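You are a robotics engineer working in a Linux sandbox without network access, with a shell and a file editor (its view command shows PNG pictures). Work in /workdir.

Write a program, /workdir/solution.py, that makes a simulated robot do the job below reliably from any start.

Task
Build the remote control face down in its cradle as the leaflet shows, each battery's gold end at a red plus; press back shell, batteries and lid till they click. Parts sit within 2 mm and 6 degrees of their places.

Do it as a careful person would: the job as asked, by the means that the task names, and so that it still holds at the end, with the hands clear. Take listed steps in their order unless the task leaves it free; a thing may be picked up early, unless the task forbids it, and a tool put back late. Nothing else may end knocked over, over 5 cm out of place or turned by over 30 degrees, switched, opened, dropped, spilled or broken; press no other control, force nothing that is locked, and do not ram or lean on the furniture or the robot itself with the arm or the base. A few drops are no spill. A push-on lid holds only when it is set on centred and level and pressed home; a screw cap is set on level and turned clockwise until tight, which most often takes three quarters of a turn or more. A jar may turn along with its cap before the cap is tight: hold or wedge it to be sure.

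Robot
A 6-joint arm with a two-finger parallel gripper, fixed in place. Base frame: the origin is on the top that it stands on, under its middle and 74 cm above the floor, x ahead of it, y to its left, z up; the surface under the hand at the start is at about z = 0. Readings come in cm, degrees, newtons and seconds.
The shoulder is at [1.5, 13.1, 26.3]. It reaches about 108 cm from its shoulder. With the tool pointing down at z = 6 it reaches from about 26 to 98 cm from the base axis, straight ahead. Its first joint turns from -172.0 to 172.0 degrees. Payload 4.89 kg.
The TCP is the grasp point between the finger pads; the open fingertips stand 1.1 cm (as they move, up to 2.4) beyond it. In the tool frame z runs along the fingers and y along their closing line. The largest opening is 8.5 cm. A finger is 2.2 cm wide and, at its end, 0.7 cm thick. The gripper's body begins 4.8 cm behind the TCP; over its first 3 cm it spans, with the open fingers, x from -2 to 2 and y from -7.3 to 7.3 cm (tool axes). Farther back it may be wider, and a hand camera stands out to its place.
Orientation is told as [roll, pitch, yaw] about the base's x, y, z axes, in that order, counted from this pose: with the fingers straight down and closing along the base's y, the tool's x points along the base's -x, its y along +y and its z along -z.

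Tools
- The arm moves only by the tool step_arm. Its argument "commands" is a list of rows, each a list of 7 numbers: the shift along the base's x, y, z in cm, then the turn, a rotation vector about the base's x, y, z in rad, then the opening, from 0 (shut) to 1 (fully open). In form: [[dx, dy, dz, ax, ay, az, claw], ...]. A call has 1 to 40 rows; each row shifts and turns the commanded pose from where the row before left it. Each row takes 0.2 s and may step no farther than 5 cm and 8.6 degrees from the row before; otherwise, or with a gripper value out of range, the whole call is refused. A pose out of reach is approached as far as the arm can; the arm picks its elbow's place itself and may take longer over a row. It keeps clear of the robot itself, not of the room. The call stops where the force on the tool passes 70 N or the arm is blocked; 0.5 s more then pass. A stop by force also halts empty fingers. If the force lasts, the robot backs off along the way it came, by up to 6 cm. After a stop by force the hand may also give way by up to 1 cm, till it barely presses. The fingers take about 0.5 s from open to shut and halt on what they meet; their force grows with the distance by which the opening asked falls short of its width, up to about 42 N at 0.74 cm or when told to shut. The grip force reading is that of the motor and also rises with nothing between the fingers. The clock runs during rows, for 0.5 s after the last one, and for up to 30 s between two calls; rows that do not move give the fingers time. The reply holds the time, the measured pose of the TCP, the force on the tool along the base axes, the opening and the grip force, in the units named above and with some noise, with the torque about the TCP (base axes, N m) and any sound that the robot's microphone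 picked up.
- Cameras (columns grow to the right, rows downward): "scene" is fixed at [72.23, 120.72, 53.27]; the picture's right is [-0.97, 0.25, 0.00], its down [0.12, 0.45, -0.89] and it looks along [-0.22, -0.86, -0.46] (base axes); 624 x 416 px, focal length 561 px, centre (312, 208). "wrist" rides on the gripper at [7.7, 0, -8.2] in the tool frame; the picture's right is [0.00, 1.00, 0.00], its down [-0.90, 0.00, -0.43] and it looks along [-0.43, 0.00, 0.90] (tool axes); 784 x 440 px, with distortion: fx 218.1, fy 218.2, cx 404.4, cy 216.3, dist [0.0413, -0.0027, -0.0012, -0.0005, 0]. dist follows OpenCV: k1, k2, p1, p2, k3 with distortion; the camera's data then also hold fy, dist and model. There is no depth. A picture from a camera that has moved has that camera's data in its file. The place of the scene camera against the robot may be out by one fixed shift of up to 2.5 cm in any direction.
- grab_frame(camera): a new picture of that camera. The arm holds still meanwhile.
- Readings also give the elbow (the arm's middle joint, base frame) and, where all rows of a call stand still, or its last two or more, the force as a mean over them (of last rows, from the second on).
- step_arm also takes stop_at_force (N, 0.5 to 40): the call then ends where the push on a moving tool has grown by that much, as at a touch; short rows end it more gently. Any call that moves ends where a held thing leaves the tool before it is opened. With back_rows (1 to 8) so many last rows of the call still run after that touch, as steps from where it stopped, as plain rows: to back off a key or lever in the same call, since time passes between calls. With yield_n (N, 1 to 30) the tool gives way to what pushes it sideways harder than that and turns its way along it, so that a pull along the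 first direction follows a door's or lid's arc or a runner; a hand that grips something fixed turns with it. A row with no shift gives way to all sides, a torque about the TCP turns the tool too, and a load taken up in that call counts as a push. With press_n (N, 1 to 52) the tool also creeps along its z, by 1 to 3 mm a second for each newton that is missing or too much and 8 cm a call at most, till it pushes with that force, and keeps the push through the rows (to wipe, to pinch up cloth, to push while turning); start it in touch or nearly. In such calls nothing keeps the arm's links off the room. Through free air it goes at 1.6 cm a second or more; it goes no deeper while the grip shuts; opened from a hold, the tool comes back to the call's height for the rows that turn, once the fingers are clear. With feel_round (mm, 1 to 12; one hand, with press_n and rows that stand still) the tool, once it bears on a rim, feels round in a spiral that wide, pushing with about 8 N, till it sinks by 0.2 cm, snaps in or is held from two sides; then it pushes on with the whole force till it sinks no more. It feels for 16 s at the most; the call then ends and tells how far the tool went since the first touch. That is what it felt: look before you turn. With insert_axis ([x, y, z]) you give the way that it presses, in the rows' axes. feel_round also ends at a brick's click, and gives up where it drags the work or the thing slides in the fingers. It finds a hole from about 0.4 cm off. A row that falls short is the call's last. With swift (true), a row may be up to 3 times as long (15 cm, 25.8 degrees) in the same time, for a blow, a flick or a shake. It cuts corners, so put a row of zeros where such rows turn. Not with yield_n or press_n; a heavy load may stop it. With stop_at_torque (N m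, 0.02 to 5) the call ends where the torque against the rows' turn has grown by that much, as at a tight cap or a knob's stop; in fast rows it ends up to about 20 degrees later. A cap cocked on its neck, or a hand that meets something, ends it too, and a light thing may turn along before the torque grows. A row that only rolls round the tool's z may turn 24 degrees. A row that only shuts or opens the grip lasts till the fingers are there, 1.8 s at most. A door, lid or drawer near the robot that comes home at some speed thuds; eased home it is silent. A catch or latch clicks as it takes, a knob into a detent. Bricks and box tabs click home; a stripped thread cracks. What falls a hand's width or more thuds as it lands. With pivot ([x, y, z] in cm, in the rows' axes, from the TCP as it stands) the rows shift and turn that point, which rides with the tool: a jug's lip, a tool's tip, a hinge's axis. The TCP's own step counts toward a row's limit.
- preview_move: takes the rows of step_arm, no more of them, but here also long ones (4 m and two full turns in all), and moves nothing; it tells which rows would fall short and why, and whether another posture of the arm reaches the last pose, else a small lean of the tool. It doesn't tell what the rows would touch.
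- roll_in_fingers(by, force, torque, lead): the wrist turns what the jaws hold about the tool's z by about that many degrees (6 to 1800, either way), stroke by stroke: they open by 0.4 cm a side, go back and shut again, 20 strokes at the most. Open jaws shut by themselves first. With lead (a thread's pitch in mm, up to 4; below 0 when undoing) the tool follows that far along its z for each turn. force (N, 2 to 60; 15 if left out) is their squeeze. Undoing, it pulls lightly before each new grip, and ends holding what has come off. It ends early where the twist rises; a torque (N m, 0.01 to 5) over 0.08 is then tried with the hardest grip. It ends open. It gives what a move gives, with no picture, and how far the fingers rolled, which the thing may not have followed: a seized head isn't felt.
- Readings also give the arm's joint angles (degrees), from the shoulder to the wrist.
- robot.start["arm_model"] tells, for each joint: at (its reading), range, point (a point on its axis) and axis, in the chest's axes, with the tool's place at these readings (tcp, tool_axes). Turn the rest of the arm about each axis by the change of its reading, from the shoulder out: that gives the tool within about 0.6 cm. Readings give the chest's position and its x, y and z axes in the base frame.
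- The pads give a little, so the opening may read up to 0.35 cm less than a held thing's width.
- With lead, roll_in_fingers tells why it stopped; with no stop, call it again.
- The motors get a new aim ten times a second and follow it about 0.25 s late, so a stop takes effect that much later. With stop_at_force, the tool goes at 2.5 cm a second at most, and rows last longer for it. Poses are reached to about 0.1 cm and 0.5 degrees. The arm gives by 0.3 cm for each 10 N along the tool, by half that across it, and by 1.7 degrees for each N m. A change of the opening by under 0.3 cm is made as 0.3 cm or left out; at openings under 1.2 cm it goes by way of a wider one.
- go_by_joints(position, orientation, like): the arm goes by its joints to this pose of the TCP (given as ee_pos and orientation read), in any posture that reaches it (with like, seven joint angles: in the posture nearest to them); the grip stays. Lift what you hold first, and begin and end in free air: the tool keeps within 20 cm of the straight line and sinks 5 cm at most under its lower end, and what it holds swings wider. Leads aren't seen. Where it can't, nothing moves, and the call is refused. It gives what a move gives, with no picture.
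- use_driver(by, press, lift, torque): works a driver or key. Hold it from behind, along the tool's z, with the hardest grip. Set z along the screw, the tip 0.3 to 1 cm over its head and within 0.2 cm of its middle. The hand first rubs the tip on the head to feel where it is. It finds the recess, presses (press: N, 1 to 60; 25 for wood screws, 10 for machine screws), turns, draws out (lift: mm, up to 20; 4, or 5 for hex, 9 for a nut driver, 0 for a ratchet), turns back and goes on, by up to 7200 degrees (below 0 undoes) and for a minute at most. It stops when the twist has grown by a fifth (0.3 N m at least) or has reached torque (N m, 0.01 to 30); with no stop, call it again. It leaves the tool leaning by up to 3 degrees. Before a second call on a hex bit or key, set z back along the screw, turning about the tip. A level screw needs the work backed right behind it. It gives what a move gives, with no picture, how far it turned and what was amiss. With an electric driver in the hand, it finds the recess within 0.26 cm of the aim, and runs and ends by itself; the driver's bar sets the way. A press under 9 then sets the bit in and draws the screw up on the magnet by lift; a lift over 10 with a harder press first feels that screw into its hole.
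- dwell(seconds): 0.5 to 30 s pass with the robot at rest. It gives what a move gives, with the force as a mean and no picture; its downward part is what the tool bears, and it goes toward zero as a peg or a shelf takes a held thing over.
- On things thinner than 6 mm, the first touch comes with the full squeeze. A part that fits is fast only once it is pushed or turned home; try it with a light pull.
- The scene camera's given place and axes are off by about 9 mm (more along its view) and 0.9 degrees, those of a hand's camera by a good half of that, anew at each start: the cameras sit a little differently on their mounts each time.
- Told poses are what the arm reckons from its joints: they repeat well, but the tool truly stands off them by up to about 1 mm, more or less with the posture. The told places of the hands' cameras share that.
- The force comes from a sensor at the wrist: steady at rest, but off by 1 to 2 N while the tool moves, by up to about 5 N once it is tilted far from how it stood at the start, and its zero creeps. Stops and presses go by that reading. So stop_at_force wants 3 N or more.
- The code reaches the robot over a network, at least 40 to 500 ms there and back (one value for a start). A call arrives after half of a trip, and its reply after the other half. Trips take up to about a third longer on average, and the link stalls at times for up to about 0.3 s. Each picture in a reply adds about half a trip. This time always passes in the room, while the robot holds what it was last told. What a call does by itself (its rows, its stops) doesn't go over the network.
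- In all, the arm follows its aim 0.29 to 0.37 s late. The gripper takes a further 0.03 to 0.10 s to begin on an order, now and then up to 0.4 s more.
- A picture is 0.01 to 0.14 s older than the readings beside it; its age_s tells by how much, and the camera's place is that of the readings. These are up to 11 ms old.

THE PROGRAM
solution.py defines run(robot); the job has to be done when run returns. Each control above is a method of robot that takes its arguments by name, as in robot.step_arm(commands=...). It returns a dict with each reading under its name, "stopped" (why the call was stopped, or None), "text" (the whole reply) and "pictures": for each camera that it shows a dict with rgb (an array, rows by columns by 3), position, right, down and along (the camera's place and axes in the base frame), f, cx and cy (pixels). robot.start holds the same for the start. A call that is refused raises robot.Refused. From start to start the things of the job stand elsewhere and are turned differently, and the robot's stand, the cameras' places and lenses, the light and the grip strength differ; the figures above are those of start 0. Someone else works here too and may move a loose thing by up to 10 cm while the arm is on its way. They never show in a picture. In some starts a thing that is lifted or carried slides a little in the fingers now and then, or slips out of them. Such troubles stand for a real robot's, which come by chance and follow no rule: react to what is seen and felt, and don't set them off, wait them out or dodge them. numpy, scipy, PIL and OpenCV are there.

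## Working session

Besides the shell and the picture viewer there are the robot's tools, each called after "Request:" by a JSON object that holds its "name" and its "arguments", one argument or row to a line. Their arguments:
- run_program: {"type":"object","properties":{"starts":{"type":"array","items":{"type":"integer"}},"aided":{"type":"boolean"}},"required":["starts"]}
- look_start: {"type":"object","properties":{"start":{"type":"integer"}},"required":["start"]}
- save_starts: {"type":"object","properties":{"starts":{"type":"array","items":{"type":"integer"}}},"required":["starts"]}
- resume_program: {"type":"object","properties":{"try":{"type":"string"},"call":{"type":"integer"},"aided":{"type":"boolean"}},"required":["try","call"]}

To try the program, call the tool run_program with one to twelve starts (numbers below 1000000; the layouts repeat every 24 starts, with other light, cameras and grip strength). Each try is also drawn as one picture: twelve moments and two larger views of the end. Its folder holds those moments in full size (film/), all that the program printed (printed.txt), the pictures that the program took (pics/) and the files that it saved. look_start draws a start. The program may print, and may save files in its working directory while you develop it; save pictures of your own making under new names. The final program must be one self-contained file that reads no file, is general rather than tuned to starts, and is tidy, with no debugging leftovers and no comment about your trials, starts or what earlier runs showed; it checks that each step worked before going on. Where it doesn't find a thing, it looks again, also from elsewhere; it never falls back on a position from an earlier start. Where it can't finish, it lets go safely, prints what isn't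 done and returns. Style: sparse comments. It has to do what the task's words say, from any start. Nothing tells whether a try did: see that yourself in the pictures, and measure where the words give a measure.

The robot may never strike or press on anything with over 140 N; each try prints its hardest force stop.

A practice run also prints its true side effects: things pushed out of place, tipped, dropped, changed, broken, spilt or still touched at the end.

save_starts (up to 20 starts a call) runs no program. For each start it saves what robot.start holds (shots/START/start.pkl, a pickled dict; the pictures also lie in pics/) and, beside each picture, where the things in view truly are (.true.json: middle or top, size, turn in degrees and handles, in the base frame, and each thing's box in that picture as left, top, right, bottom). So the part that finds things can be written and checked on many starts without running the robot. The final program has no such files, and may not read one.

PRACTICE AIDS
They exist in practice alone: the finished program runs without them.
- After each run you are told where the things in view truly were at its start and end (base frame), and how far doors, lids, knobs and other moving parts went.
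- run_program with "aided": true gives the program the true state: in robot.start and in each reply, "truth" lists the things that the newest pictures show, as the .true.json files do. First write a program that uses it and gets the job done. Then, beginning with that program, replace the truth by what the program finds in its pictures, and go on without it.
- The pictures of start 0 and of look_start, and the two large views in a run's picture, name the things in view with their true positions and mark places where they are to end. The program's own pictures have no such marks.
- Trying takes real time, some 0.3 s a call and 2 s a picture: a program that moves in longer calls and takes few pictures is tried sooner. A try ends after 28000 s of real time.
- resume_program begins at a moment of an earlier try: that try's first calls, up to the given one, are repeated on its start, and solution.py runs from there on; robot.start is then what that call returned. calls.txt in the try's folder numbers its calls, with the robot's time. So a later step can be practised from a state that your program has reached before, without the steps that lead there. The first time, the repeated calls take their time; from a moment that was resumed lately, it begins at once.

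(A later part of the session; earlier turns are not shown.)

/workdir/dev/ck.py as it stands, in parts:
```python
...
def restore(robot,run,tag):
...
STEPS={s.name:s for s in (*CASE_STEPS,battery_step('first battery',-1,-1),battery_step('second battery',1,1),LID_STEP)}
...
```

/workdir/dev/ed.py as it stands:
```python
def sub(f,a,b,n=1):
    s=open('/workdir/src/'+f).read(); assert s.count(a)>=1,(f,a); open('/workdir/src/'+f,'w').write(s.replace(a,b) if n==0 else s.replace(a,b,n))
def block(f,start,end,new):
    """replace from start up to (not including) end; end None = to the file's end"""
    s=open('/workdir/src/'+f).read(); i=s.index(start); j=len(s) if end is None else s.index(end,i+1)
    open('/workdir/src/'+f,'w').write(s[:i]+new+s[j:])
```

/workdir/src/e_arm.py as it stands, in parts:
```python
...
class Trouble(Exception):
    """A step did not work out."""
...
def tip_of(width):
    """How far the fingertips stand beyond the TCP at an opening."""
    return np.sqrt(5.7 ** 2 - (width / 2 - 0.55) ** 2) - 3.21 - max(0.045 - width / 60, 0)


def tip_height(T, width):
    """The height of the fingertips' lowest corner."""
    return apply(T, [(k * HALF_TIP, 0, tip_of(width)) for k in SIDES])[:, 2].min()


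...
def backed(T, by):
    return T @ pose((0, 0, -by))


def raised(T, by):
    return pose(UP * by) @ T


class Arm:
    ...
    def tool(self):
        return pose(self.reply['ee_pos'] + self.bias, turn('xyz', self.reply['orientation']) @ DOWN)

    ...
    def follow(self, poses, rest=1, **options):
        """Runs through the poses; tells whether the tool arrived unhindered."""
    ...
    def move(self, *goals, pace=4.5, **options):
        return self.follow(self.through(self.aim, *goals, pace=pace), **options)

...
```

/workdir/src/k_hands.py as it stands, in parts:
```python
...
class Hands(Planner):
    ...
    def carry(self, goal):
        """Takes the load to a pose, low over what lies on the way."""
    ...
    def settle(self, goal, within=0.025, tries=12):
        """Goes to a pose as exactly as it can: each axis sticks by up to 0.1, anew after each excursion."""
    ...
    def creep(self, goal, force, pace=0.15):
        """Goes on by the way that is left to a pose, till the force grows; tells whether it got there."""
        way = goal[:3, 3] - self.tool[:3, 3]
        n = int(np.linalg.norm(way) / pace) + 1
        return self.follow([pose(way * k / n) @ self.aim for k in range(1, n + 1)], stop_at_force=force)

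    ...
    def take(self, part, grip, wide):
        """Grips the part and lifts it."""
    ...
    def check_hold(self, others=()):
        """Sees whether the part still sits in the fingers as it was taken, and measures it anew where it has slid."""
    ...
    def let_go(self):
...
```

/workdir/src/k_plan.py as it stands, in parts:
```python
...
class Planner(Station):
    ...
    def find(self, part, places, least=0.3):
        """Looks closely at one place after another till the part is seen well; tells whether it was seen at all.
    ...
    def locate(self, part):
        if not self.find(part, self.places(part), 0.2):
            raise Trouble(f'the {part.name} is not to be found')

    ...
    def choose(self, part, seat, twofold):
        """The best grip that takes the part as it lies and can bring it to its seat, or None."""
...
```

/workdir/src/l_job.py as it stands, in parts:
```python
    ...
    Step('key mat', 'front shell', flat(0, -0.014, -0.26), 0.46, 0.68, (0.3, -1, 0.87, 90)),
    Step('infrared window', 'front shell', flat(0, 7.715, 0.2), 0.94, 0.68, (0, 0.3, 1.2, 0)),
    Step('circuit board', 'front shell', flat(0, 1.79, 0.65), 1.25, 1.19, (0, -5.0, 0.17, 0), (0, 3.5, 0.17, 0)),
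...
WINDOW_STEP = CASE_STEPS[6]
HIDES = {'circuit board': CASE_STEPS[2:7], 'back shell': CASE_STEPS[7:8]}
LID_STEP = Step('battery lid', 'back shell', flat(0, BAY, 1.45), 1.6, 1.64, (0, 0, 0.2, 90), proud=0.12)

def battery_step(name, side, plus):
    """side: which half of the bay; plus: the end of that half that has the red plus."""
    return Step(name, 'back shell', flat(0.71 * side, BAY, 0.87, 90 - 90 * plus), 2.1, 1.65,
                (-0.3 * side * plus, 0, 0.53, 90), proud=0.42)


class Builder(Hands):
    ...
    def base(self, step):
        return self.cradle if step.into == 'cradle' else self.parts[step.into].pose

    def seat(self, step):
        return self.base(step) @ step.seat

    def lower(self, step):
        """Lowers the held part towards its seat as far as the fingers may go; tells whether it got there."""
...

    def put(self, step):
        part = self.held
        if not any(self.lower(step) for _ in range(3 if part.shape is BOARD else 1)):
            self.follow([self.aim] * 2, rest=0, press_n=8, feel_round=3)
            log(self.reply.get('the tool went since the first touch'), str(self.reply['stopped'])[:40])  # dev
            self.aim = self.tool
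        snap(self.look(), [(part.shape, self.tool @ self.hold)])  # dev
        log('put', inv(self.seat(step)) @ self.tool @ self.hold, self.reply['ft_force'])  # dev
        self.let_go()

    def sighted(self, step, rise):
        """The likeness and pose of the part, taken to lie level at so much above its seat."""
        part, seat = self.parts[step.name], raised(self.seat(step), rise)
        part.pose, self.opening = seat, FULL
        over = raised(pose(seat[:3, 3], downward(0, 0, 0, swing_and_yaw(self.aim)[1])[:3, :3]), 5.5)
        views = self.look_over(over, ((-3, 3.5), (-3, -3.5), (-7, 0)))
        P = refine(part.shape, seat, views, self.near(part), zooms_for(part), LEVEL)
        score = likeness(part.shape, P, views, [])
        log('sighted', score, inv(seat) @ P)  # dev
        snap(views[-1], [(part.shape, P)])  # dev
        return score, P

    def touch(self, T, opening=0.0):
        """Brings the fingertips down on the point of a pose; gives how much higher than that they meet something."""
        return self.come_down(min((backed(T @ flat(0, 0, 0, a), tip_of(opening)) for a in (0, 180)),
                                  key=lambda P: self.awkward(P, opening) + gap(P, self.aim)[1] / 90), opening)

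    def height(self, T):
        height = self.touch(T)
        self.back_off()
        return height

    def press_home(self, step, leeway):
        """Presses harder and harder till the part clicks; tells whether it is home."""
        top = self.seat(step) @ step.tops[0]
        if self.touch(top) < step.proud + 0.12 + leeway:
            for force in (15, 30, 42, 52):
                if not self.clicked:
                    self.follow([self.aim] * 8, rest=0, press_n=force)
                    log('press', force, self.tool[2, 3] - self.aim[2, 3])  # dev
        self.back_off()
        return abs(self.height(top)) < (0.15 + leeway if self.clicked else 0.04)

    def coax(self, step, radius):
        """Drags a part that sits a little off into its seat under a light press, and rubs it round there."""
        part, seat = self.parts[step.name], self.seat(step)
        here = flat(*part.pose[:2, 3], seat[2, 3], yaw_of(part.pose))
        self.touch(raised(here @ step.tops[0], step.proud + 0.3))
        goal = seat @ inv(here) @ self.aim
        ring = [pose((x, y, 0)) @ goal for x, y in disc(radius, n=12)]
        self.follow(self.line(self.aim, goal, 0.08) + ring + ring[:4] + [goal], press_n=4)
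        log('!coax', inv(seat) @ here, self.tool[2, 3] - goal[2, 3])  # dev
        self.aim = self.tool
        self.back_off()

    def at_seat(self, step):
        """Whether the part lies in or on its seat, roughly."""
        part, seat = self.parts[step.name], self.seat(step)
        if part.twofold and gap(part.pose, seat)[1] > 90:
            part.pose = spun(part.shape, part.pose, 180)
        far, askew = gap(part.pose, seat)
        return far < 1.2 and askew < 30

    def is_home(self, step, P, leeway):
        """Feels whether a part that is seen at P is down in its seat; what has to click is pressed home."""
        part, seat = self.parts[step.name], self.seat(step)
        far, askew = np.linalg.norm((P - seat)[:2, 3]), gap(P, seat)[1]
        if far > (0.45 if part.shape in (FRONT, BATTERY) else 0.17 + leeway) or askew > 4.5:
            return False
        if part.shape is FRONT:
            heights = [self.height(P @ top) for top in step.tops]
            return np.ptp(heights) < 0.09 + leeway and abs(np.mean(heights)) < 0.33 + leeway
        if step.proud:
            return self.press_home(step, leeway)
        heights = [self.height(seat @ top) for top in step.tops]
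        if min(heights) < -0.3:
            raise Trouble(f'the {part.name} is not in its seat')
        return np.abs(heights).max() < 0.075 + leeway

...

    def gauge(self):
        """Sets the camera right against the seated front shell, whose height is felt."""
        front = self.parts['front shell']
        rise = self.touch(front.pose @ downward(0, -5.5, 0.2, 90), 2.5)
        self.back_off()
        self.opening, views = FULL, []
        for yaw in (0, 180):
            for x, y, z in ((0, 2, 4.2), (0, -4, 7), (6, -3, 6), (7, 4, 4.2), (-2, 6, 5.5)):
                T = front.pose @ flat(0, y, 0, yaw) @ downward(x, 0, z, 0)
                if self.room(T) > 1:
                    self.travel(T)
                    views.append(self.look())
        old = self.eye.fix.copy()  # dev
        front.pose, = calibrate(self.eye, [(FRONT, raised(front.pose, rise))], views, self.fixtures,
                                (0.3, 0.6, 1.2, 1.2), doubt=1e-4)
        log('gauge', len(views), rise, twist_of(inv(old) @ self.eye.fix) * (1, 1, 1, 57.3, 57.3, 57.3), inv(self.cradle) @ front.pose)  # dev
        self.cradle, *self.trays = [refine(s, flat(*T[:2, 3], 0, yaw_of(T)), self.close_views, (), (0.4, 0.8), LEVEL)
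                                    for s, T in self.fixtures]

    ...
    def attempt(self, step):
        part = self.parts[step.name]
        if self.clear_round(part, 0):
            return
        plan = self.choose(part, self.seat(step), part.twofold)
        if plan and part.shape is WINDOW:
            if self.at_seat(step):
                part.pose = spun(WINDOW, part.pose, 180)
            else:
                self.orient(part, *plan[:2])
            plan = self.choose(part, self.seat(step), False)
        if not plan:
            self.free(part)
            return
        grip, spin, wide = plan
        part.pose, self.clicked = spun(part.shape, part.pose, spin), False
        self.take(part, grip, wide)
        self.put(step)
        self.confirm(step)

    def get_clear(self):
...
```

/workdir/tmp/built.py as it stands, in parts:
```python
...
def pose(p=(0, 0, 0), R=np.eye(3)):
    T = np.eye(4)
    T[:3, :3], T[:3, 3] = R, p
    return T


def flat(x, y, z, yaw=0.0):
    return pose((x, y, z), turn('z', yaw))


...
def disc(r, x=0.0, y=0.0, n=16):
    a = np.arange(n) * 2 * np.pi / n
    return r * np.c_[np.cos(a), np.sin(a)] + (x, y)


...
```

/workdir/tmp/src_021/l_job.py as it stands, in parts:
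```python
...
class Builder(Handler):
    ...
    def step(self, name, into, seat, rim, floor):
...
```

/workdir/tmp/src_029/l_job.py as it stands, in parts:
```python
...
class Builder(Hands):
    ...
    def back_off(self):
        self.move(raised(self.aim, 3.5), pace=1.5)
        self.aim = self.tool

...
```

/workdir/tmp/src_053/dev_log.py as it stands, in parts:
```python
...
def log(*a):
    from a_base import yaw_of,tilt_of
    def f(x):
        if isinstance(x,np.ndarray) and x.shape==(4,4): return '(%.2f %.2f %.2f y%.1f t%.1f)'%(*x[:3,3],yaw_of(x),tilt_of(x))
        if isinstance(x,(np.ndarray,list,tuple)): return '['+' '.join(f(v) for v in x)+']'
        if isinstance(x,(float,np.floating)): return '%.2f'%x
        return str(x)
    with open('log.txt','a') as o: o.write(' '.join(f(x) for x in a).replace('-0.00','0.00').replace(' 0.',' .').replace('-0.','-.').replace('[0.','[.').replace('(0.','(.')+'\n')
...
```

Request:
{"name": "resume_program", "arguments": {
  "try": "060_start98",
  "call": 440,
  "aided": true
}}

```text
start 98: the program ran to its end; ended at 936 s after 105 calls; force stops 0; side effects: rc back is still touched; picture: runs/067_start98/film.png
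truly, at the start (base frame, cm): front shell middle [64.6, 31.0, 2.0], turned 64.0 degrees; display frame middle [75.9, 25.7, 1.7], turned -142.0 degrees; display middle [71.0, 31.3, 1.8], turned -137.0 degrees; key mat middle [47.7, 36.6, 0.4], turned -173.0 degrees; temperature rocker middle [56.9, 23.9, 0.9], turned 124.0 degrees; power key middle [65.9, 25.9, 1.2], turned 57.0 degrees; infrared window middle [41.9, 23.8, 0.6], turned 24.0 degrees; circuit board middle [51.0, 2.7, 2.1], turned -140.0 degrees; back shell middle [78.5, 42.9, 0.8], turned 58.0 degrees; black battery middle [30.8, 13.1, 0.5], turned -132.0 degrees; black battery middle [34.3, 3.1, 1.3], turned -103.0 degrees; battery lid middle [45.3, -6.2, 1.7], turned -138.0 degrees; parts board middle [45.1, 1.4, 0.8], turned -138.0 degrees; clogged filter middle [29.3, -8.8, 0.8], turned -45.0 degrees; remote control leaflet middle [69.0, -10.1, 13.3], turned -144.0 degrees; black thumb nut middle [19.4, -16.6, 5.0], turned -135.0 degrees
truly, at the end (base frame, cm): front shell middle [55.8, 16.3, 2.2], turned -135.0 degrees; circuit board middle [57.1, 15.1, 2.7], turned -135.0 degrees; back shell middle [55.9, 16.3, 3.9], turned -135.0 degrees; black battery middle [30.8, 13.1, 0.5], turned -132.0 degrees; black battery middle [34.3, 3.0, 1.3], turned -103.0 degrees; battery lid middle [45.3, -6.2, 1.7], turned -138.0 degrees; parts board middle [68.4, 26.4, 0.8], turned -139.0 degrees; parts board middle [45.1, 1.4, 0.8], turned -138.0 degrees; remote control leaflet middle [69.0, -10.1, 13.3], turned -144.0 degrees; clogged filter middle [29.3, -8.8, 0.8], turned -45.0 degrees
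```

```bash
cd /workdir; dev/L 067 | cut -c1-140
```

```text
inspect back shell .86 (78.51 42.92 .08 y58.2 t0.2) # 1
take back shell .91 (78.53 42.95 .08 y58.1 t0.0) .03 .03
at grip [-.02 -.03 -.03] None
gripped 5.52 5.48 17.80 [.00 -1.00 .80]
hold .61 [.00 -.01 .22] [.03 -.02 .00] 5.52 18.20 # 2
try [0 0] (-.04 .04 .20 y-.0 t0.1) [.56 -.28 5.10] [-.05 -.04 .02] [.69 -.97]
try [.08 .00] (.03 -.01 .35 y-.0 t0.3) [1.69 -.28 9.10] [.08 .07 .02] [-.78 .93]
try [-.08 .00] (-.12 .02 .43 y0.1 t0.3) [2.26 -1.55 9.90] [-.13 .06 .04] [-.64 -1.36]
try [.00 .08] (-.04 .06 .22 y-.0 t0.3) [.07 .21 5.70] [-.25 -.11 .02] [1.98 -4.47]
try [.00 -.08] (-.03 .02 .35 y0.5 t0.4) [1.20 .07 7.20] [.20 -.10 .01] [1.38 2.75]
try [.16 .00] (.19 .05 .48 y0.1 t0.1) [2.33 -1.91 13.50] [-.08 -.15 .07] [1.10 -.58]
try [-.16 .00] (-.14 .00 .46 y-.0 t0.4) [2.33 .64 7.50] [.12 .01 .03] [-.09 1.60]
try [.00 .16] (-.05 .18 .21 y-.0 t0.2) [-1.13 .71 5.80] [-.33 -.01 -.03] [.12 -5.73]
try [.00 -.16] (-.02 -.06 .34 y-.0 t0.4) [1.06 1.35 7.70] [.13 -.10 .00] [1.29 1.65]
try [.08 .08] (.03 .05 .33 y-.0 t0.1) [.21 -1.62 8.90] [.08 -.18 .02] [1.99 .87]
try [-.08 -.08] (-.06 -.02 .34 y0.1 t0.1) [1.76 -1.06 7.80] [-.01 .00 .01] [.00 -.18]
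try [.08 -.08] (.02 -.08 .22 y0.1 t0.2) [.85 .14 4.10] [-.18 .04 .04] [-1.04 -4.48]
try [-.08 .08] (-.03 .07 .33 y0.1 t0.1) [1.27 -1.70 6.90] [-.08 .00 .03] [.00 -1.23]
try [.04 .04] (.03 .08 .31 y-.0 t0.0) [.63 -1.76 7.70] [.15 -.09 -.02] [1.20 1.93]
try [0 0] (-.04 .06 .33 y0.4 t0.0) [.99 -.70 9.10] [-.12 -.08 .01] [.85 -1.32]
```

```bash
cd /workdir; cat > solution.py <<'E'
import sys; sys.path[:0]=['/workdir/src','/workdir/dev']
from ck import *
def run(robot):
    b=restore(robot,'060_start98','back_shell'); step=STEPS['back shell']; part=b.parts['back shell']
    b.locate(part); grip,spin,wide=b.choose(part,b.seat(step),False); b.take(part,grip,wide)
    def tool_at(z,x=0,y=0): return b.base(step)@pose((x,y,0))@raised(step.seat,z-step.seat[2,3])@inv(b.hold)
    b.carry(tool_at(3.15)); b.check_hold()
    R=b.seat(step)[:3,:3]
    for x,y in [(.08,0),(-.08,0),(0,-.1),(.14,0),(-.14,0),(0,.16),(0,-.16),(.08,.08),(-.08,-.08),(.08,-.08),(-.08,.08),(.04,.04),(0,0),(0,0)]:
        b.settle(tool_at(1.5,x,y))
        b.creep(raised(b.tool,tool_at(.6)[2,3]-b.tool[2,3]),6)
        P=inv(b.seat(step))@b.tool@b.hold; Q=None; t=b.reply['time_s']
        if P[2,3]>.27:
            b.follow([pose((u,v,0))@b.aim for u,v in disc(.18,n=8)]+[b.aim],rest=0,press_n=5)
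            b.aim=b.tool; Q=inv(b.seat(step))@b.tool@b.hold
        log('try',np.array([x,y]),P,Q,b.reply['ft_force'],b.reply['time_s']-t)
        b.move(raised(b.aim,.9),pace=.5)
E
```

```text
(no output)
```

Request:
{"name": "resume_program", "arguments": {
  "try": "060_start98",
  "call": 440,
  "aided": true
}}

```text
start 98: the program ran to its end; ended at 954 s after 115 calls; force stops 0; side effects: rc back is still touched; picture: runs/068_start98/film.png
truly, at the start (base frame, cm): front shell middle [64.6, 31.0, 2.0], turned 64.0 degrees; display frame middle [75.9, 25.7, 1.7], turned -142.0 degrees; display middle [71.0, 31.3, 1.8], turned -137.0 degrees; key mat middle [47.7, 36.6, 0.4], turned -173.0 degrees; temperature rocker middle [56.9, 23.9, 0.9], turned 124.0 degrees; power key middle [65.9, 25.9, 1.2], turned 57.0 degrees; infrared window middle [41.9, 23.8, 0.6], turned 24.0 degrees; circuit board middle [51.0, 2.7, 2.1], turned -140.0 degrees; back shell middle [78.5, 42.9, 0.8], turned 58.0 degrees; black battery middle [30.8, 13.1, 0.5], turned -132.0 degrees; black battery middle [34.3, 3.1, 1.3], turned -103.0 degrees; battery lid middle [45.3, -6.2, 1.7], turned -138.0 degrees; parts board middle [45.1, 1.4, 0.8], turned -138.0 degrees; clogged filter middle [29.3, -8.8, 0.8], turned -45.0 degrees; remote control leaflet middle [69.0, -10.1, 13.3], turned -144.0 degrees; black thumb nut middle [19.4, -16.6, 5.0], turned -135.0 degrees
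truly, at the end (base frame, cm): front shell middle [55.8, 16.4, 2.2], turned -135.0 degrees; circuit board middle [57.1, 15.1, 2.7], turned -135.0 degrees; back shell middle [55.8, 16.4, 4.0], turned -135.0 degrees; black battery middle [30.8, 13.1, 0.5], turned -132.0 degrees; black battery middle [34.3, 3.0, 1.3], turned -103.0 degrees; battery lid middle [45.3, -6.2, 1.7], turned -138.0 degrees; parts board middle [68.4, 26.4, 0.8], turned -139.0 degrees; parts board middle [45.1, 1.4, 0.8], turned -138.0 degrees; remote control leaflet middle [69.0, -10.1, 13.3], turned -144.0 degrees; clogged filter middle [29.3, -8.8, 0.8], turned -45.0 degrees
```

```bash
cd /workdir; dev/L 068 | cut -c1-140
```

```text
inspect back shell .86 (78.51 42.91 .09 y58.1 t0.1) # 1
take back shell .91 (78.53 42.93 .08 y58.1 t0.0) .02 .02
at grip [-.04 -.01 .00] None
gripped 5.47 5.48 18.00 [-.10 -.90 .00]
hold .61 [-.01 -.01 .06] [.02 .00 .00] 5.47 17.90 # 2
try [.08 .00] (.02 .05 .37 y0.2 t0.2) (.03 .05 .20 y0.2 t0.2) [-1.30 -1.60 5.70] 2.60
try [-.08 .00] (-.07 .00 .46 y-.2 t0.2) (-.03 .02 .35 y-.1 t0.2) [-1.10 -3.50 6.10] 2.60
try [.00 -.10] (-.01 -.08 .36 y-.1 t0.3) (.00 .01 .35 y-.1 t0.3) [.90 -1.50 4.80] 2.60
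try [.14 .00] (.11 .01 .46 y-.1 t0.2) (.09 .02 .20 y-.1 t0.4) [.10 -1.00 4.20] 2.60
try [-.14 .00] (-.13 -.01 .49 y-.1 t0.4) (-.12 .06 .45 y-.1 t0.2) [.30 -1.90 5.80] 2.60
try [.00 .16] (-.03 .21 .35 y-.1 t0.3) (-.04 .23 .21 y-.1 t0.0) [-.50 -1.80 3.20] 2.60
try [.00 -.16] (-.01 -.07 .21 y-.1 t0.3) None [1.30 -3.20 2.80] .00
try [.08 .08] (.07 .07 .28 y0.2 t0.3) (.08 .09 .26 y0.0 t0.5) [-.60 .50 4.80] 2.70
try [-.08 -.08] (-.11 -.04 .42 y0.0 t0.2) (-.06 .02 .32 y0.1 t0.2) [-2.00 -4.50 5.40] 2.60
try [.08 -.08] (.07 -.04 .18 y0.0 t0.3) None [-.70 -.50 4.80] .00
try [-.08 .08] (-.12 .11 .41 y0.0 t0.2) (-.04 .06 .31 y0.0 t0.1) [-2.80 -1.00 4.50] 2.60
try [.04 .04] (.00 .06 .32 y0.0 t0.2) (.02 .07 .31 y0.0 t0.1) [-1.30 -.50 5.00] 2.60
try [0 0] (.01 .01 .32 y0.0 t0.3) (.04 .04 .30 y0.0 t0.3) [-2.60 -1.10 6.40] 2.60
try [0 0] (-.03 -.03 .16 y0.0 t0.4) None [.90 -.80 1.20] .00
```

```bash
cd /workdir; rm -rf tmp/src_060; cp -r src tmp/src_060; PYTHONPATH=dev python3 - <<'E'
from ed import *
f='src/l_job.py'
sub(f,"flat(0, 7.715, 0.2), 0.94, 0.68,","flat(0, 7.715, 0.2), 0.94, 0.9,")
sub(f,"flat(0, BAY, 1.45), 1.6, 1.64,","flat(0, BAY, 1.45), 1.6, 1.74,")
sub(f,"90 - 90 * plus), 2.1, 1.65,","90 - 90 * plus), 2.1, 1.76,")
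block(f,"    def put(self, step):","    def sighted(",'''    def put(self, step):
        """Sets the held part in; tells whether it went down freely."""
        part = self.held
        freely = any(self.lower(step) for _ in range(3 if part.shape is BOARD else 1))
        if not freely:
            self.follow([self.aim] * 2, rest=0, press_n=8, feel_round=3)
            log(self.reply.get('the tool went since the first touch'), str(self.reply['stopped'])[:40])  # dev
            self.aim = self.tool
        log('put', inv(self.seat(step)) @ self.tool @ self.hold, self.reply['ft_force'])  # dev
        self.let_go()
        return freely

''')
block(f,"    def press_home(","    def coax(",'''    def press_home(self, step, leeway):
        """Presses harder and harder till the part clicks; tells whether it is home."""
        top = self.seat(step) @ step.tops[0]
        if self.touch(top) < step.proud + 0.12 + leeway:
            for force in (32, 44, 52):
                if not self.clicked:
                    self.follow([self.aim] * 4, rest=0, press_n=force)
                    log('press', force, tip_height(self.tool, 0) - top[2, 3], self.reply['ft_force'])  # dev
        sunk = self.tool[2, 3] < backed(top, tip_of(0))[2, 3] + 0.05
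        self.back_off()
        return self.clicked and sunk or abs(self.height(top)) < (0.15 + leeway if self.clicked else 0.04)

''')
block(f,"    def is_home(","    def gauge(",'''    def is_placed(self, step, P, leeway):
        seat = self.seat(step)
        play = 0.45 if self.parts[step.name].shape in (FRONT, BATTERY) else 0.17 + leeway
        return np.linalg.norm((P - seat)[:2, 3]) < play and gap(P, seat)[1] < 4.5

    def is_down(self, step, P, leeway):
        """Feels whether a part that is seen at P is down in its seat; what has to click is pressed home."""
        part = self.parts[step.name]
        if part.shape is FRONT:
            heights = [self.height(P @ top) for top in step.tops]
            return np.ptp(heights) < 0.09 + leeway and abs(np.mean(heights)) < 0.33 + leeway
        if step.proud:
            return self.press_home(step, leeway)
        heights = [self.height(self.seat(step) @ top) for top in step.tops]
        if min(heights) < -0.3:
            raise Trouble(f'the {part.name} is not in its seat')
        return np.abs(heights).max() < 0.075 + leeway

    def secure(self, step, felt):
        """Checks that the part sits in its seat and helps it in; tells whether that came about.
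        felt: its height is known to be right, so that a clear sight of it will do."""
        part = self.parts[step.name]
        for k, radius in enumerate((0.15, 0.25, 0.3, None)):
            score, P = self.sighted(step, step.proud * (not self.clicked))
            if score > 0.12 and self.is_placed(step, P, 0.02 * k):
                if felt and k == 0 and score > 0.48 or self.is_down(step, P, 0.02 * k):
                    part.pose = P if part.shape is FRONT else self.seat(step)
                    return True
            part.pose = P
            seen = self.find(part, [part.middle]) or score > 0.12
            if not (seen and radius and self.at_seat(step)):
                return False
            self.coax(step, radius)

    def confirm(self, step, felt=False):
        """Marks the part as built in if it is; the board counts only if it has not pushed the window out."""
        part = self.parts[step.name]
        part.seated = False
        part.seated = self.secure(step, felt) and (part.shape is not BOARD or self.confirm(WINDOW_STEP, True))
        return part.seated

''')
sub(f,"""        self.put(step)
        self.confirm(step)
""","""        self.confirm(step, self.put(step) and part.shape is BOARD)
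""")
E
grep -n "is_home" src/*.py dev/*.py; dev/R; cat solution.py; df -h . | tail -1
```

```text
src/l_job.py:128:    def is_home(self, step, P, leeway):
src/l_job.py:149:            if score > 0.12 and self.is_home(step, P, 0.02 * k):
import sys; sys.path[:0]=['/workdir/src','/workdir/dev']
from ck import *
def run(robot):
    whole(robot)
/dev/vda        252G   33G   49G  41% /Traceback (most recent call last):
  File "<stdin>", line 3, in <module>
  File "/workdir/dev/ed.py", line 2, in sub
    s=open('/workdir/src/'+f).read(); assert s.count(a)>=1,(f,a); open('/workdir/src/'+f,'w').write(s.replace(a,b) if n==0 else s.replace(a,b,n))
      ~~~~^^^^^^^^^^^^^^^^^^^
FileNotFoundError: [Errno 2] No such file or directory: '/workdir/src/src/l_job.py'
```

```bash
cd /workdir; cat dev/ed.py; PYTHONPATH=dev python3 - <<'E'
from ed import *
f='l_job.py'
sub(f,"flat(0, 7.715, 0.2), 0.94, 0.68,","flat(0, 7.715, 0.2), 0.94, 0.9,")
sub(f,"flat(0, BAY, 1.45), 1.6, 1.64,","flat(0, BAY, 1.45), 1.6, 1.74,")
sub(f,"90 - 90 * plus), 2.1, 1.65,","90 - 90 * plus), 2.1, 1.76,")
block(f,"    def put(self, step):","    def sighted(",'''    def put(self, step):
        """Sets the held part in; tells whether it went down freely."""
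        part = self.held
        freely = any(self.lower(step) for _ in range(3 if part.shape is BOARD else 1))
        if not freely:
            self.follow([self.aim] * 2, rest=0, press_n=8, feel_round=3)
            log(self.reply.get('the tool went since the first touch'), str(self.reply['stopped'])[:40])  # dev
            self.aim = self.tool
        log('put', inv(self.seat(step)) @ self.tool @ self.hold, self.reply['ft_force'])  # dev
        self.let_go()
        return freely

''')
block(f,"    def press_home(","    def coax(",'''    def press_home(self, step, leeway):
        """Presses harder and harder till the part clicks; tells whether it is home."""
        top = self.seat(step) @ step.tops[0]
        if self.touch(top) < step.proud + 0.12 + leeway:
            for force in (32, 44, 52):
                if not self.clicked:
                    self.follow([self.aim] * 4, rest=0, press_n=force)
                    log('press', force, tip_height(self.tool, 0) - top[2, 3], self.reply['ft_force'])  # dev
        sunk = self.tool[2, 3] < backed(top, tip_of(0))[2, 3] + 0.05
        self.back_off()
        return self.clicked and sunk or abs(self.height(top)) < (0.15 + leeway if self.clicked else 0.04)

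''')
block(f,"    def is_home(","    def gauge(",'''    def is_placed(self, step, P, leeway):
        seat = self.seat(step)
        play = 0.45 if self.parts[step.name].shape in (FRONT, BATTERY) else 0.17 + leeway
        return np.linalg.norm((P - seat)[:2, 3]) < play and gap(P, seat)[1] < 4.5

    def is_down(self, step, P, leeway):
        """Feels whether a part that is seen at P is down in its seat; what has to click is pressed home."""
        part = self.parts[step.name]
        if part.shape is FRONT:
            heights = [self.height(P @ top) for top in step.tops]
            return np.ptp(heights) < 0.09 + leeway and abs(np.mean(heights)) < 0.33 + leeway
        if step.proud:
            return self.press_home(step, leeway)
        heights = [self.height(self.seat(step) @ top) for top in step.tops]
        if min(heights) < -0.3:
            raise Trouble(f'the {part.name} is not in its seat')
        return np.abs(heights).max() < 0.075 + leeway

    def secure(self, step, felt):
        """Checks that the part sits in its seat and helps it in; tells whether that came about.
        felt: its height is known to be right, so that a clear sight of it will do."""
        part = self.parts[step.name]
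        for k, radius in enumerate((0.15, 0.25, 0.3, None)):
            score, P = self.sighted(step, step.proud * (not self.clicked))
            if score > 0.12 and self.is_placed(step, P, 0.02 * k):
                if felt and k == 0 and score > 0.48 or self.is_down(step, P, 0.02 * k):
                    part.pose = P if part.shape is FRONT else self.seat(step)
                    return True
            part.pose = P
            seen = self.find(part, [part.middle]) or score > 0.12
            if not (seen and radius and self.at_seat(step)):
                return False
            self.coax(step, radius)

    def confirm(self, step, felt=False):
        """Marks the part as built in if it is; the board counts only if it has not pushed the window out."""
        part = self.parts[step.name]
        part.seated = False
        part.seated = self.secure(step, felt) and (part.shape is not BOARD or self.confirm(WINDOW_STEP, True))
        return part.seated

''')
sub(f,"""        self.put(step)
        self.confirm(step)
""","""        self.confirm(step, self.put(step) and part.shape is BOARD)
""")
E
grep -n "is_home" src/*.py dev/*.py; python3 -c "
import sys; sys.path[:0]=['src','dev']
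import l_job"; ls runs | sed 's/.*start//' | sort -n | uniq | tr '\n' ' '; du -sh runs
```

```text
def sub(f,a,b,n=1):
    s=open('/workdir/src/'+f).read(); assert s.count(a)>=1,(f,a); open('/workdir/src/'+f,'w').write(s.replace(a,b) if n==0 else s.replace(a,b,n))
def block(f,start,end,new):
    """replace from start up to (not including) end; end None = to the file's end"""
    s=open('/workdir/src/'+f).read(); i=s.index(start); j=len(s) if end is None else s.index(end,i+1)
    open('/workdir/src/'+f,'w').write(s[:i]+new+s[j:])
0 1 2 3 4 24 25 26 27 28 29 30 31 32 33 34 35 36 37 38 39 40 41 42 43 44 45 46 47 48 49 50 51 52 53 54 56 57 58 59 60 61 62 63 66 67 68 70 72 73 74 75 76 77 78 79 80 81 82 83 84 85 86 88 89 90 91 92 93 94 95 96 97 98 99 100 101 103 104 107 111 114 115 216 32G	runs
```

Request:
{"name": "run_program", "arguments": {
  "starts": [126,128,129,130,132,133,134,136,137,141,142,143],
  "aided": true
}}

```text
start 126: the program ran to its end; ended at 919 s after 570 calls; force stops 0; side effects: none; picture: runs/069_start126/film.png
truly, at the start (base frame, cm): front shell middle [79.4, 51.9, 2.2], turned -159.0 degrees; display frame middle [75.2, 35.1, 1.7], turned -138.0 degrees; display middle [69.9, 40.4, 1.7], turned -133.0 degrees; key mat middle [23.4, 26.1, 0.4], turned 71.0 degrees; temperature rocker middle [51.6, 38.9, 0.4], turned -84.0 degrees; power key middle [54.3, 54.2, 0.4], turned 20.0 degrees; infrared window middle [39.1, 30.4, 0.6], turned -89.0 degrees; circuit board middle [49.7, 13.0, 2.1], turned -137.0 degrees; back shell middle [84.7, 45.8, 0.8], turned -126.0 degrees; black battery middle [39.2, 8.9, 1.3], turned 141.0 degrees; black battery middle [35.3, 1.0, 0.5], turned -124.0 degrees; battery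 lid middle [44.5, 3.9, 1.7], turned -135.0 degrees; parts board middle [43.9, 11.5, 0.8], turned -135.0 degrees; parts board middle [67.7, 35.3, 0.8], turned -135.0 degrees
truly, at the end (base frame, cm): front shell middle [55.8, 23.4, 2.2], turned -135.0 degrees; back shell middle [55.8, 23.4, 3.0], turned -135.0 degrees; battery lid middle [52.7, 26.6, 3.7], turned -135.0 degrees; parts board middle [67.7, 35.3, 0.8], turned -135.0 degrees; parts board middle [43.9, 11.5, 0.8], turned -135.0 degrees; remote control leaflet middle [64.2, -2.5, 13.3], turned -127.0 degrees; clogged filter middle [29.3, -1.7, 0.8], turned -45.0 degrees
The remote control is built.

start 128: the program ran to its end; ended at 1059 s after 605 calls; force stops 0; side effects: none; picture: runs/069_start128/film.png
truly, at the start (base frame, cm): front shell middle [81.3, 43.3, 2.2], turned -111.0 degrees; display frame middle [71.3, 38.3, 1.7], turned -133.0 degrees; display middle [65.5, 43.2, 1.7], turned -128.0 degrees; key mat middle [28.8, 25.9, 0.4], turned 121.0 degrees; temperature rocker middle [43.4, 37.5, 0.4], turned 75.0 degrees; power key middle [56.9, 31.8, 1.2], turned 51.0 degrees; infrared window middle [33.9, 1.7, 0.6], turned 86.0 degrees; circuit board middle [44.6, 18.4, 2.1], turned -136.0 degrees; back shell middle [80.1, 48.5, 0.8], turned -150.0 degrees; black battery middle [36.2, 15.5, 1.5], turned -134.0 degrees; black battery middle [17.2, 21.7, 0.5], turned 91.0 degrees; battery lid middle [39.5, 9.2, 1.7], turned -134.0 degrees; parts board middle [38.9, 16.8, 0.8], turned -134.0 degrees; parts board middle [63.7, 37.9, 0.8], turned -130.0 degrees; remote control leaflet middle [63.9, 0.0, 13.3], turned -128.0 degrees; clogged filter middle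 [25.7, 1.8, 0.8], turned -45.0 degrees
truly, at the end (base frame, cm): front shell middle [52.3, 26.9, 2.2], turned -135.0 degrees; back shell middle [52.3, 26.9, 3.0], turned -135.0 degrees; battery lid middle [49.2, 30.1, 3.7], turned -135.0 degrees; parts board middle [63.7, 37.9, 0.8], turned -130.0 degrees; parts board middle [38.9, 16.8, 0.8], turned -134.0 degrees; remote control leaflet middle [63.9, 0.0, 13.3], turned -128.0 degrees; clogged filter middle [25.7, 1.8, 0.8], turned -45.0 degrees
The remote control is built.

start 129: the program ran to its end; ended at 1504 s after 778 calls; force stops 0; side effects: none; picture: runs/069_start129/film.png
truly, at the start (base frame, cm): front shell middle [52.2, 42.3, 1.5], turned -116.0 degrees; display frame middle [72.2, 36.6, 1.7], turned -143.0 degrees; display middle [67.4, 42.3, 1.7], turned -138.0 degrees; key mat middle [36.3, 30.9, 0.4], turned -28.0 degrees; temperature rocker middle [64.5, 5.3, 0.4], turned 159.0 degrees; power key middle [52.9, 37.4, 1.2], turned 89.0 degrees; infrared window middle [34.3, 1.9, 0.6], turned 111.0 degrees; circuit board middle [53.2, 9.5, 2.1], turned -137.0 degrees; back shell middle [82.2, 50.7, 0.8], turned 44.0 degrees; black battery middle [57.2, -1.3, 0.5], turned 103.0 degrees; black battery middle [41.6, -5.7, 0.5], turned -115.0 degrees; battery lid middle [48.0, 0.3, 1.7], turned -135.0 degrees
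truly, at the end (base frame, cm): front shell middle [59.3, 19.8, 2.2], turned -135.0 degrees; display frame middle [62.9, 16.3, 2.0], turned -135.0 degrees; display middle [42.7, 42.7, 0.2], turned 135.0 degrees; key mat middle [36.3, 30.9, 0.4], turned -28.0 degrees; temperature rocker middle [64.5, 5.3, 0.4], turned 159.0 degrees; power key middle [53.0, 37.3, 1.2], turned 90.0 degrees; infrared window middle [34.3, 1.9, 0.6], turned 111.0 degrees; circuit board middle [53.2, 9.5, 2.1], turned -137.0 degrees; back shell middle [82.2, 50.7, 0.8], turned 44.0 degrees; black battery middle [57.2, -1.3, 0.5], turned 103.0 degrees; black battery middle [41.6, -5.7, 0.5], turned -115.0 degrees; battery lid middle [48.0, 0.3, 1.7], turned -135.0 degrees; parts board middle [64.7, 37.4, 0.8], turned -140.0 degrees; parts board middle [47.4, 8.0, 0.8], turned -135.0 degrees
Stopped: the display does not go in. Not built in: circuit board, battery lid, back shell, display, key mat, rocker, power key, infrared window, first battery, second battery.

start 130: the program ran to its end; ended at 1027 s after 618 calls; force stops 0; side effects: none; picture: runs/069_start130/film.png
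truly, at the start (base frame, cm): front shell middle [71.3, 51.1, 2.2], turned 154.0 degrees; display frame middle [70.8, 31.8, 1.7], turned -147.0 degrees; display middle [66.4, 37.9, 1.7], turned -142.0 degrees; key mat middle [36.1, 15.1, 1.2], turned -17.0 degrees; temperature rocker middle [62.4, 14.1, 0.4], turned -49.0 degrees; power key middle [62.3, 31.7, 1.2], turned -57.0 degrees; infrared window middle [30.6, 22.2, 0.6], turned -174.0 degrees; circuit board middle [46.1, 9.5, 2.1], turned -137.0 degrees; back shell middle [75.4, 48.5, 0.8], turned -115.0 degrees; black battery middle [37.7, 6.7, 1.5], turned -135.0 degrees; black battery middle [54.8, -11.4, 0.5], turned 85.0 degrees; battery lid middle [40.9, 0.3, 1.7], turned -135.0 degrees; parts board middle [63.3, 33.2, 0.8], turned -144.0 degrees; parts board middle [40.4, 8.0, 0.8], turned -135.0 degrees
truly, at the end (base frame, cm): front shell middle [52.3, 19.8, 2.2], turned -135.0 degrees; back shell middle [52.3, 19.8, 3.0], turned -135.0 degrees; battery lid middle [49.1, 23.0, 3.7], turned -136.0 degrees; parts board middle [40.4, 8.0, 0.8], turned -135.0 degrees; parts board middle [63.3, 33.2, 0.8], turned -144.0 degrees; remote control leaflet middle [78.4, 7.3, 13.3], turned -133.0 degrees; clogged filter middle [25.7, -5.2, 0.8], turned -45.0 degrees
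The remote control is built.

start 132: the program ran to its end; ended at 1107 s after 669 calls; force stops 0; side effects: none; picture: runs/069_start132/film.png
truly, at the start (base frame, cm): front shell middle [40.4, 28.7, 0.6], turned 97.0 degrees; display frame middle [75.2, 28.0, 1.7], turned -138.0 degrees; display middle [69.9, 33.3, 1.7], turned -133.0 degrees; key mat middle [45.5, 16.5, 1.2], turned -20.0 degrees; temperature rocker middle [88.0, 30.4, 0.4], turned -176.0 degrees; power key middle [52.8, 12.1, 0.4], turned 34.0 degrees; infrared window middle [41.4, 23.7, 0.6], turned 87.0 degrees; circuit board middle [49.7, 6.0, 2.1], turned -137.0 degrees; back shell middle [72.8, 52.1, 0.8], turned 101.0 degrees; black battery middle [34.0, 4.6, 1.3], turned -31.0 degrees; black battery middle [30.9, -1.9, 0.5], turned -171.0 degrees; battery lid middle [44.5, -3.2, 1.7], turned -135.0 degrees; parts board middle [67.7, 28.2, 0.8], turned -135.0 degrees
truly, at the end (base frame, cm): front shell middle [55.8, 16.3, 2.2], turned -135.0 degrees; back shell middle [55.8, 16.3, 3.0], turned -135.0 degrees; battery lid middle [52.7, 19.5, 3.7], turned -135.0 degrees; parts board middle [43.9, 4.4, 0.8], turned -135.0 degrees; parts board middle [67.7, 28.2, 0.8], turned -135.0 degrees; remote control leaflet middle [79.4, 0.1, 13.3], turned -121.0 degrees; clogged filter middle [29.3, -8.8, 0.8], turned -45.0 degrees
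The remote control is built.

start 133: the program ran to its end; ended at 1061 s after 638 calls; force stops 0; side effects: none; picture: runs/069_start133/film.png
truly, at the start (base frame, cm): front shell middle [60.0, 25.2, 2.1], turned 39.0 degrees; display frame middle [75.2, 25.5, 1.7], turned -140.0 degrees; display middle [70.1, 31.0, 1.7], turned -135.0 degrees; key mat middle [38.9, 25.4, 0.4], turned 172.0 degrees; temperature rocker middle [79.8, 22.7, 0.7], turned 135.0 degrees; power key middle [61.8, 41.3, 0.4], turned 31.0 degrees; infrared window middle [42.4, 0.0, 1.4], turned -79.0 degrees; circuit board middle [55.3, 2.8, 2.1], turned -135.0 degrees; back shell middle [75.9, 46.0, 0.8], turned 10.0 degrees; black battery middle [34.1, 15.8, 0.5], turned 141.0 degrees; black battery middle [44.7, -15.3, 0.5], turned -75.0 degrees; battery lid middle [50.4, -6.5, 1.7], turned -133.0 degrees; parts board middle [49.6, 1.2, 0.8], turned -133.0 degrees; clogged filter middle [29.3, -8.8, 0.8], turned -45.0 degrees; remote control leaflet middle [73.1, -7.5, 13.3], turned -134.0 degrees; black thumb nut middle [19.4, -16.5, 5.0], turned -135.0 degrees
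truly, at the end (base frame, cm): front shell middle [55.8, 16.3, 2.2], turned -135.0 degrees; back shell middle [55.8, 16.3, 3.0], turned -135.0 degrees; battery lid middle [52.7, 19.5, 3.7], turned -135.0 degrees; parts board middle [68.8, 26.2, 0.8], turned -137.0 degrees; parts board middle [49.6, 1.2, 0.8], turned -133.0 degrees; remote control leaflet middle [73.1, -7.5, 13.3], turned -134.0 degrees; clogged filter middle [29.3, -8.8, 0.8], turned -45.0 degrees
The remote control is built.

start 134: the program ran to its end; ended at 1198 s after 712 calls; force stops 0; side effects: none; picture: runs/069_start134/film.png
truly, at the start (base frame, cm): front shell middle [61.3, 25.6, 2.1], turned -29.0 degrees; display frame middle [78.8, 31.5, 1.7], turned -138.0 degrees; display middle [73.5, 36.8, 1.7], turned -133.0 degrees; key mat middle [36.4, 17.9, 0.9], turned -159.0 degrees; temperature rocker middle [48.7, 31.7, 0.4], turned 33.0 degrees; power key middle [64.3, 53.6, 0.4], turned 83.0 degrees; infrared window middle [28.8, 16.9, 0.6], turned -3.0 degrees; circuit board middle [50.5, 10.9, 2.1], turned -141.0 degrees; back shell middle [85.3, 44.0, 0.8], turned -135.0 degrees; black battery middle [46.3, 9.8, 1.3], turned -178.0 degrees; black battery middle [46.4, -10.1, 0.5], turned 49.0 degrees; battery lid middle [44.7, 2.1, 1.7], turned -139.0 degrees; clogged filter middle [32.8, -5.2, 0.8], turned -45.0 degrees; black thumb nut middle [22.9, -13.0, 5.0], turned -135.0 degrees; parts board middle [44.7, 9.7, 0.8], turned -139.0 degrees; grille middle [15.8, -20.1, 3.9], turned -135.0 degrees
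truly, at the end (base frame, cm): front shell middle [59.3, 19.9, 2.2], turned -135.0 degrees; back shell middle [59.3, 19.9, 3.0], turned -135.0 degrees; battery lid middle [56.2, 23.1, 3.8], turned -133.0 degrees; parts board middle [71.2, 31.7, 0.8], turned -135.0 degrees; parts board middle [44.7, 9.7, 0.8], turned -139.0 degrees; remote control leaflet middle [79.7, 0.1, 13.3], turned -145.0 degrees; clogged filter middle [32.8, -5.2, 0.8], turned -45.0 degrees
The remote control is built.

start 136: the program ran to its end; ended at 1047 s after 637 calls; force stops 0; side effects: none; picture: runs/069_start136/film.png
truly, at the start (base frame, cm): front shell middle [43.2, 14.5, 1.4], turned 135.0 degrees; display frame middle [82.9, 33.6, 1.7], turned -134.0 degrees; display middle [77.3, 38.6, 1.7], turned -129.0 degrees; key mat middle [38.6, 21.2, 0.4], turned 100.0 degrees; temperature rocker middle [93.5, 34.9, 0.4], turned 71.0 degrees; power key middle [71.6, 57.4, 0.4], turned -157.0 degrees; infrared window middle [45.4, -3.4, 0.6], turned -24.0 degrees; circuit board middle [57.5, 13.1, 2.1], turned -140.0 degrees; back shell middle [87.7, 51.2, 0.8], turned -67.0 degrees; black battery middle [48.7, 9.3, 1.3], turned -11.0 degrees; black battery middle [31.1, 25.4, 0.5], turned -160.0 degrees; battery lid middle [51.9, 4.2, 1.7], turned -138.0 degrees; parts board middle [51.7, 11.8, 0.8], turned -138.0 degrees; clogged filter middle [36.3, -1.7, 0.8], turned -45.0 degrees; black thumb nut middle [26.4, -9.5, 5.0], turned -135.0 degrees; remote control leaflet middle [87.9, 6.9, 13.3], turned -136.0 degrees
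truly, at the end (base frame, cm): front shell middle [62.9, 23.4, 2.2], turned -135.0 degrees; back shell middle [62.9, 23.4, 3.0], turned -135.0 degrees; battery lid middle [59.7, 26.6, 3.7], turned -136.0 degrees; parts board middle [51.7, 11.8, 0.8], turned -138.0 degrees; parts board middle [75.4, 33.4, 0.8], turned -131.0 degrees; remote control leaflet middle [87.9, 6.9, 13.3], turned -136.0 degrees; clogged filter middle [36.3, -1.7, 0.8], turned -45.0 degrees
The remote control is built.

start 137: the program ran to its end; ended at 1183 s after 659 calls; force stops 0; side effects: none; picture: runs/069_start137/film.png
truly, at the start (base frame, cm): front shell middle [80.9, 57.8, 0.6], turned 114.0 degrees; display frame middle [78.9, 38.3, 1.7], turned -134.0 degrees; display middle [73.3, 43.3, 1.7], turned -129.0 degrees; key mat middle [43.0, 36.3, 0.4], turned 17.0 degrees; temperature rocker middle [57.0, 46.0, 0.4], turned 68.0 degrees; power key middle [72.9, 34.3, 1.2], turned 137.0 degrees; infrared window middle [69.4, 21.1, 0.6], turned 98.0 degrees; circuit board middle [51.5, 13.3, 2.1], turned -128.0 degrees; back shell middle [85.8, 47.3, 0.8], turned -119.0 degrees; black battery middle [41.8, 26.5, 0.5], turned 157.0 degrees; black battery middle [34.4, 33.1, 0.5], turned -101.0 degrees; battery lid middle [47.7, 3.5, 1.7], turned -126.0 degrees
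truly, at the end (base frame, cm): front shell middle [59.4, 26.9, 2.2], turned -135.0 degrees; back shell middle [59.4, 26.9, 3.0], turned -135.0 degrees; battery lid middle [56.2, 30.1, 3.7], turned -135.0 degrees; parts board middle [71.4, 38.0, 0.8], turned -131.0 degrees; parts board middle [46.0, 10.9, 0.8], turned -126.0 degrees; remote control leaflet middle [75.2, 7.6, 13.3], turned -135.0 degrees; clogged filter middle [32.8, 1.8, 0.8], turned -45.0 degrees
The remote control is built.

start 141: the program ran to its end; ended at 984 s after 615 calls; force stops 0; side effects: none; picture: runs/069_start141/film.png
truly, at the start (base frame, cm): front shell middle [99.2, -13.5, 1.5], turned 113.0 degrees; display frame middle [78.0, -33.4, 1.7], turned 177.0 degrees; display middle [78.0, -25.9, 1.7], turned -178.0 degrees; key mat middle [67.9, -9.7, 0.4], turned -149.0 degrees; temperature rocker middle [88.7, -43.6, 0.4], turned 139.0 degrees; power key middle [61.3, -39.7, 0.4], turned 20.0 degrees; infrared window middle [25.0, -20.8, 0.6], turned 124.0 degrees; circuit board middle [44.8, -25.3, 2.1], turned 179.0 degrees; back shell middle [89.5, -13.5, 0.8], turned 2.0 degrees; black battery middle [35.3, -17.5, 1.3], turned -120.0 degrees; black battery middle [28.9, -25.7, 1.0], turned 107.0 degrees; battery lid middle [34.7, -28.2, 1.7], turned -179.0 degrees; remote control leaflet middle [46.3, -53.2, 13.3], turned -178.0 degrees; clogged filter middle [19.5, -26.9, 0.8], turned -90.0 degrees; black thumb nut middle [7.0, -25.4, 5.0], turned -180.0 degrees; filter cassette leaflet middle [-3.0, -56.3, 13.3], turned 180.0 degrees
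truly, at the end (base frame, cm): front shell middle [56.0, -27.9, 2.2], turned -180.0 degrees; back shell middle [56.0, -27.9, 3.0], turned -180.0 degrees; battery lid middle [56.0, -23.5, 3.7], turned 180.0 degrees; parts board middle [39.6, -22.3, 0.8], turned -179.0 degrees; parts board middle [72.8, -27.9, 0.8], turned -180.0 degrees; remote control leaflet middle [46.3, -53.2, 13.3], turned -178.0 degrees; clogged filter middle [19.5, -26.9, 0.8], turned -90.0 degrees
The remote control is built.

start 142: the program ran to its end; ended at 973 s after 620 calls; force stops 0; side effects: none; picture: runs/069_start142/film.png
truly, at the start (base frame, cm): front shell middle [88.6, 45.3, 2.2], turned 41.0 degrees; display frame middle [79.0, 26.6, 1.7], turned -132.0 degrees; display middle [73.2, 31.4, 1.7], turned -127.0 degrees; key mat middle [45.9, 33.5, 0.4], turned -3.0 degrees; temperature rocker middle [61.6, 53.4, 0.4], turned 71.0 degrees; power key middle [61.1, 6.6, 0.4], turned -46.0 degrees; infrared window middle [41.8, -7.1, 1.4], turned -67.0 degrees; circuit board middle [52.7, 2.0, 2.1], turned -137.0 degrees; back shell middle [90.9, 37.9, 0.8], turned -1.0 degrees; black battery middle [44.3, -0.9, 1.5], turned -135.0 degrees; black battery middle [25.9, 13.2, 0.5], turned 61.0 degrees; battery lid middle [47.6, -7.2, 1.7], turned -135.0 degrees; parts board middle [47.0, 0.4, 0.8], turned -135.0 degrees; clogged filter middle [29.3, -8.8, 0.8], turned -45.0 degrees; parts board middle [71.5, 26.1, 0.8], turned -129.0 degrees; remote control leaflet middle [75.6, -1.9, 13.3], turned -134.0 degrees
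truly, at the end (base frame, cm): front shell middle [55.8, 16.3, 2.2], turned -135.0 degrees; back shell middle [55.8, 16.3, 3.0], turned -135.0 degrees; battery lid middle [52.7, 19.5, 3.7], turned -135.0 degrees; parts board middle [46.9, 0.4, 0.8], turned -135.0 degrees; parts board middle [71.5, 26.1, 0.8], turned -129.0 degrees; remote control leaflet middle [75.6, -1.9, 13.3], turned -134.0 degrees; clogged filter middle [29.3, -8.8, 0.8], turned -45.0 degrees
The remote control is built.

start 143: the program ran to its end; ended at 1186 s after 603 calls; force stops 0; side effects: none; picture: runs/069_start143/film.png
truly, at the start (base frame, cm): front shell middle [44.5, 28.9, 0.6], turned 99.0 degrees; display frame middle [79.0, 33.3, 1.7], turned -147.0 degrees; display middle [74.6, 39.4, 1.7], turned -142.0 degrees; key mat middle [42.6, 20.3, 0.8], turned -160.0 degrees; temperature rocker middle [85.5, 28.4, 0.4], turned -65.0 degrees; power key middle [66.6, 35.0, 1.2], turned -52.0 degrees; infrared window middle [43.6, -8.6, 0.6], turned -55.0 degrees; circuit board middle [53.5, 10.1, 2.1], turned -138.0 degrees; back shell middle [88.2, 47.0, 0.8], turned -3.0 degrees; black battery middle [34.1, 15.5, 0.5], turned -102.0 degrees; black battery middle [44.0, 5.8, 1.3], turned -38.0 degrees; battery lid middle [48.2, 1.0, 1.7], turned -136.0 degrees; filter cassette leaflet middle [37.7, -41.9, 13.3], turned -135.0 degrees; remote control leaflet middle [82.5, 3.6, 13.3], turned -143.0 degrees; clogged filter middle [32.8, -5.2, 0.8], turned -45.0 degrees; parts board middle [47.7, 8.6, 0.8], turned -136.0 degrees
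truly, at the end (base frame, cm): front shell middle [59.4, 19.9, 2.2], turned -135.0 degrees; back shell middle [59.4, 19.9, 3.0], turned -135.0 degrees; battery lid middle [56.2, 23.0, 3.7], turned -135.0 degrees; parts board middle [47.7, 8.6, 0.8], turned -136.0 degrees; parts board middle [71.5, 34.7, 0.8], turned -144.0 degrees; remote control leaflet middle [82.5, 3.6, 13.3], turned -143.0 degrees; clogged filter middle [32.8, -5.2, 0.8], turned -45.0 degrees
The remote control is built.
```

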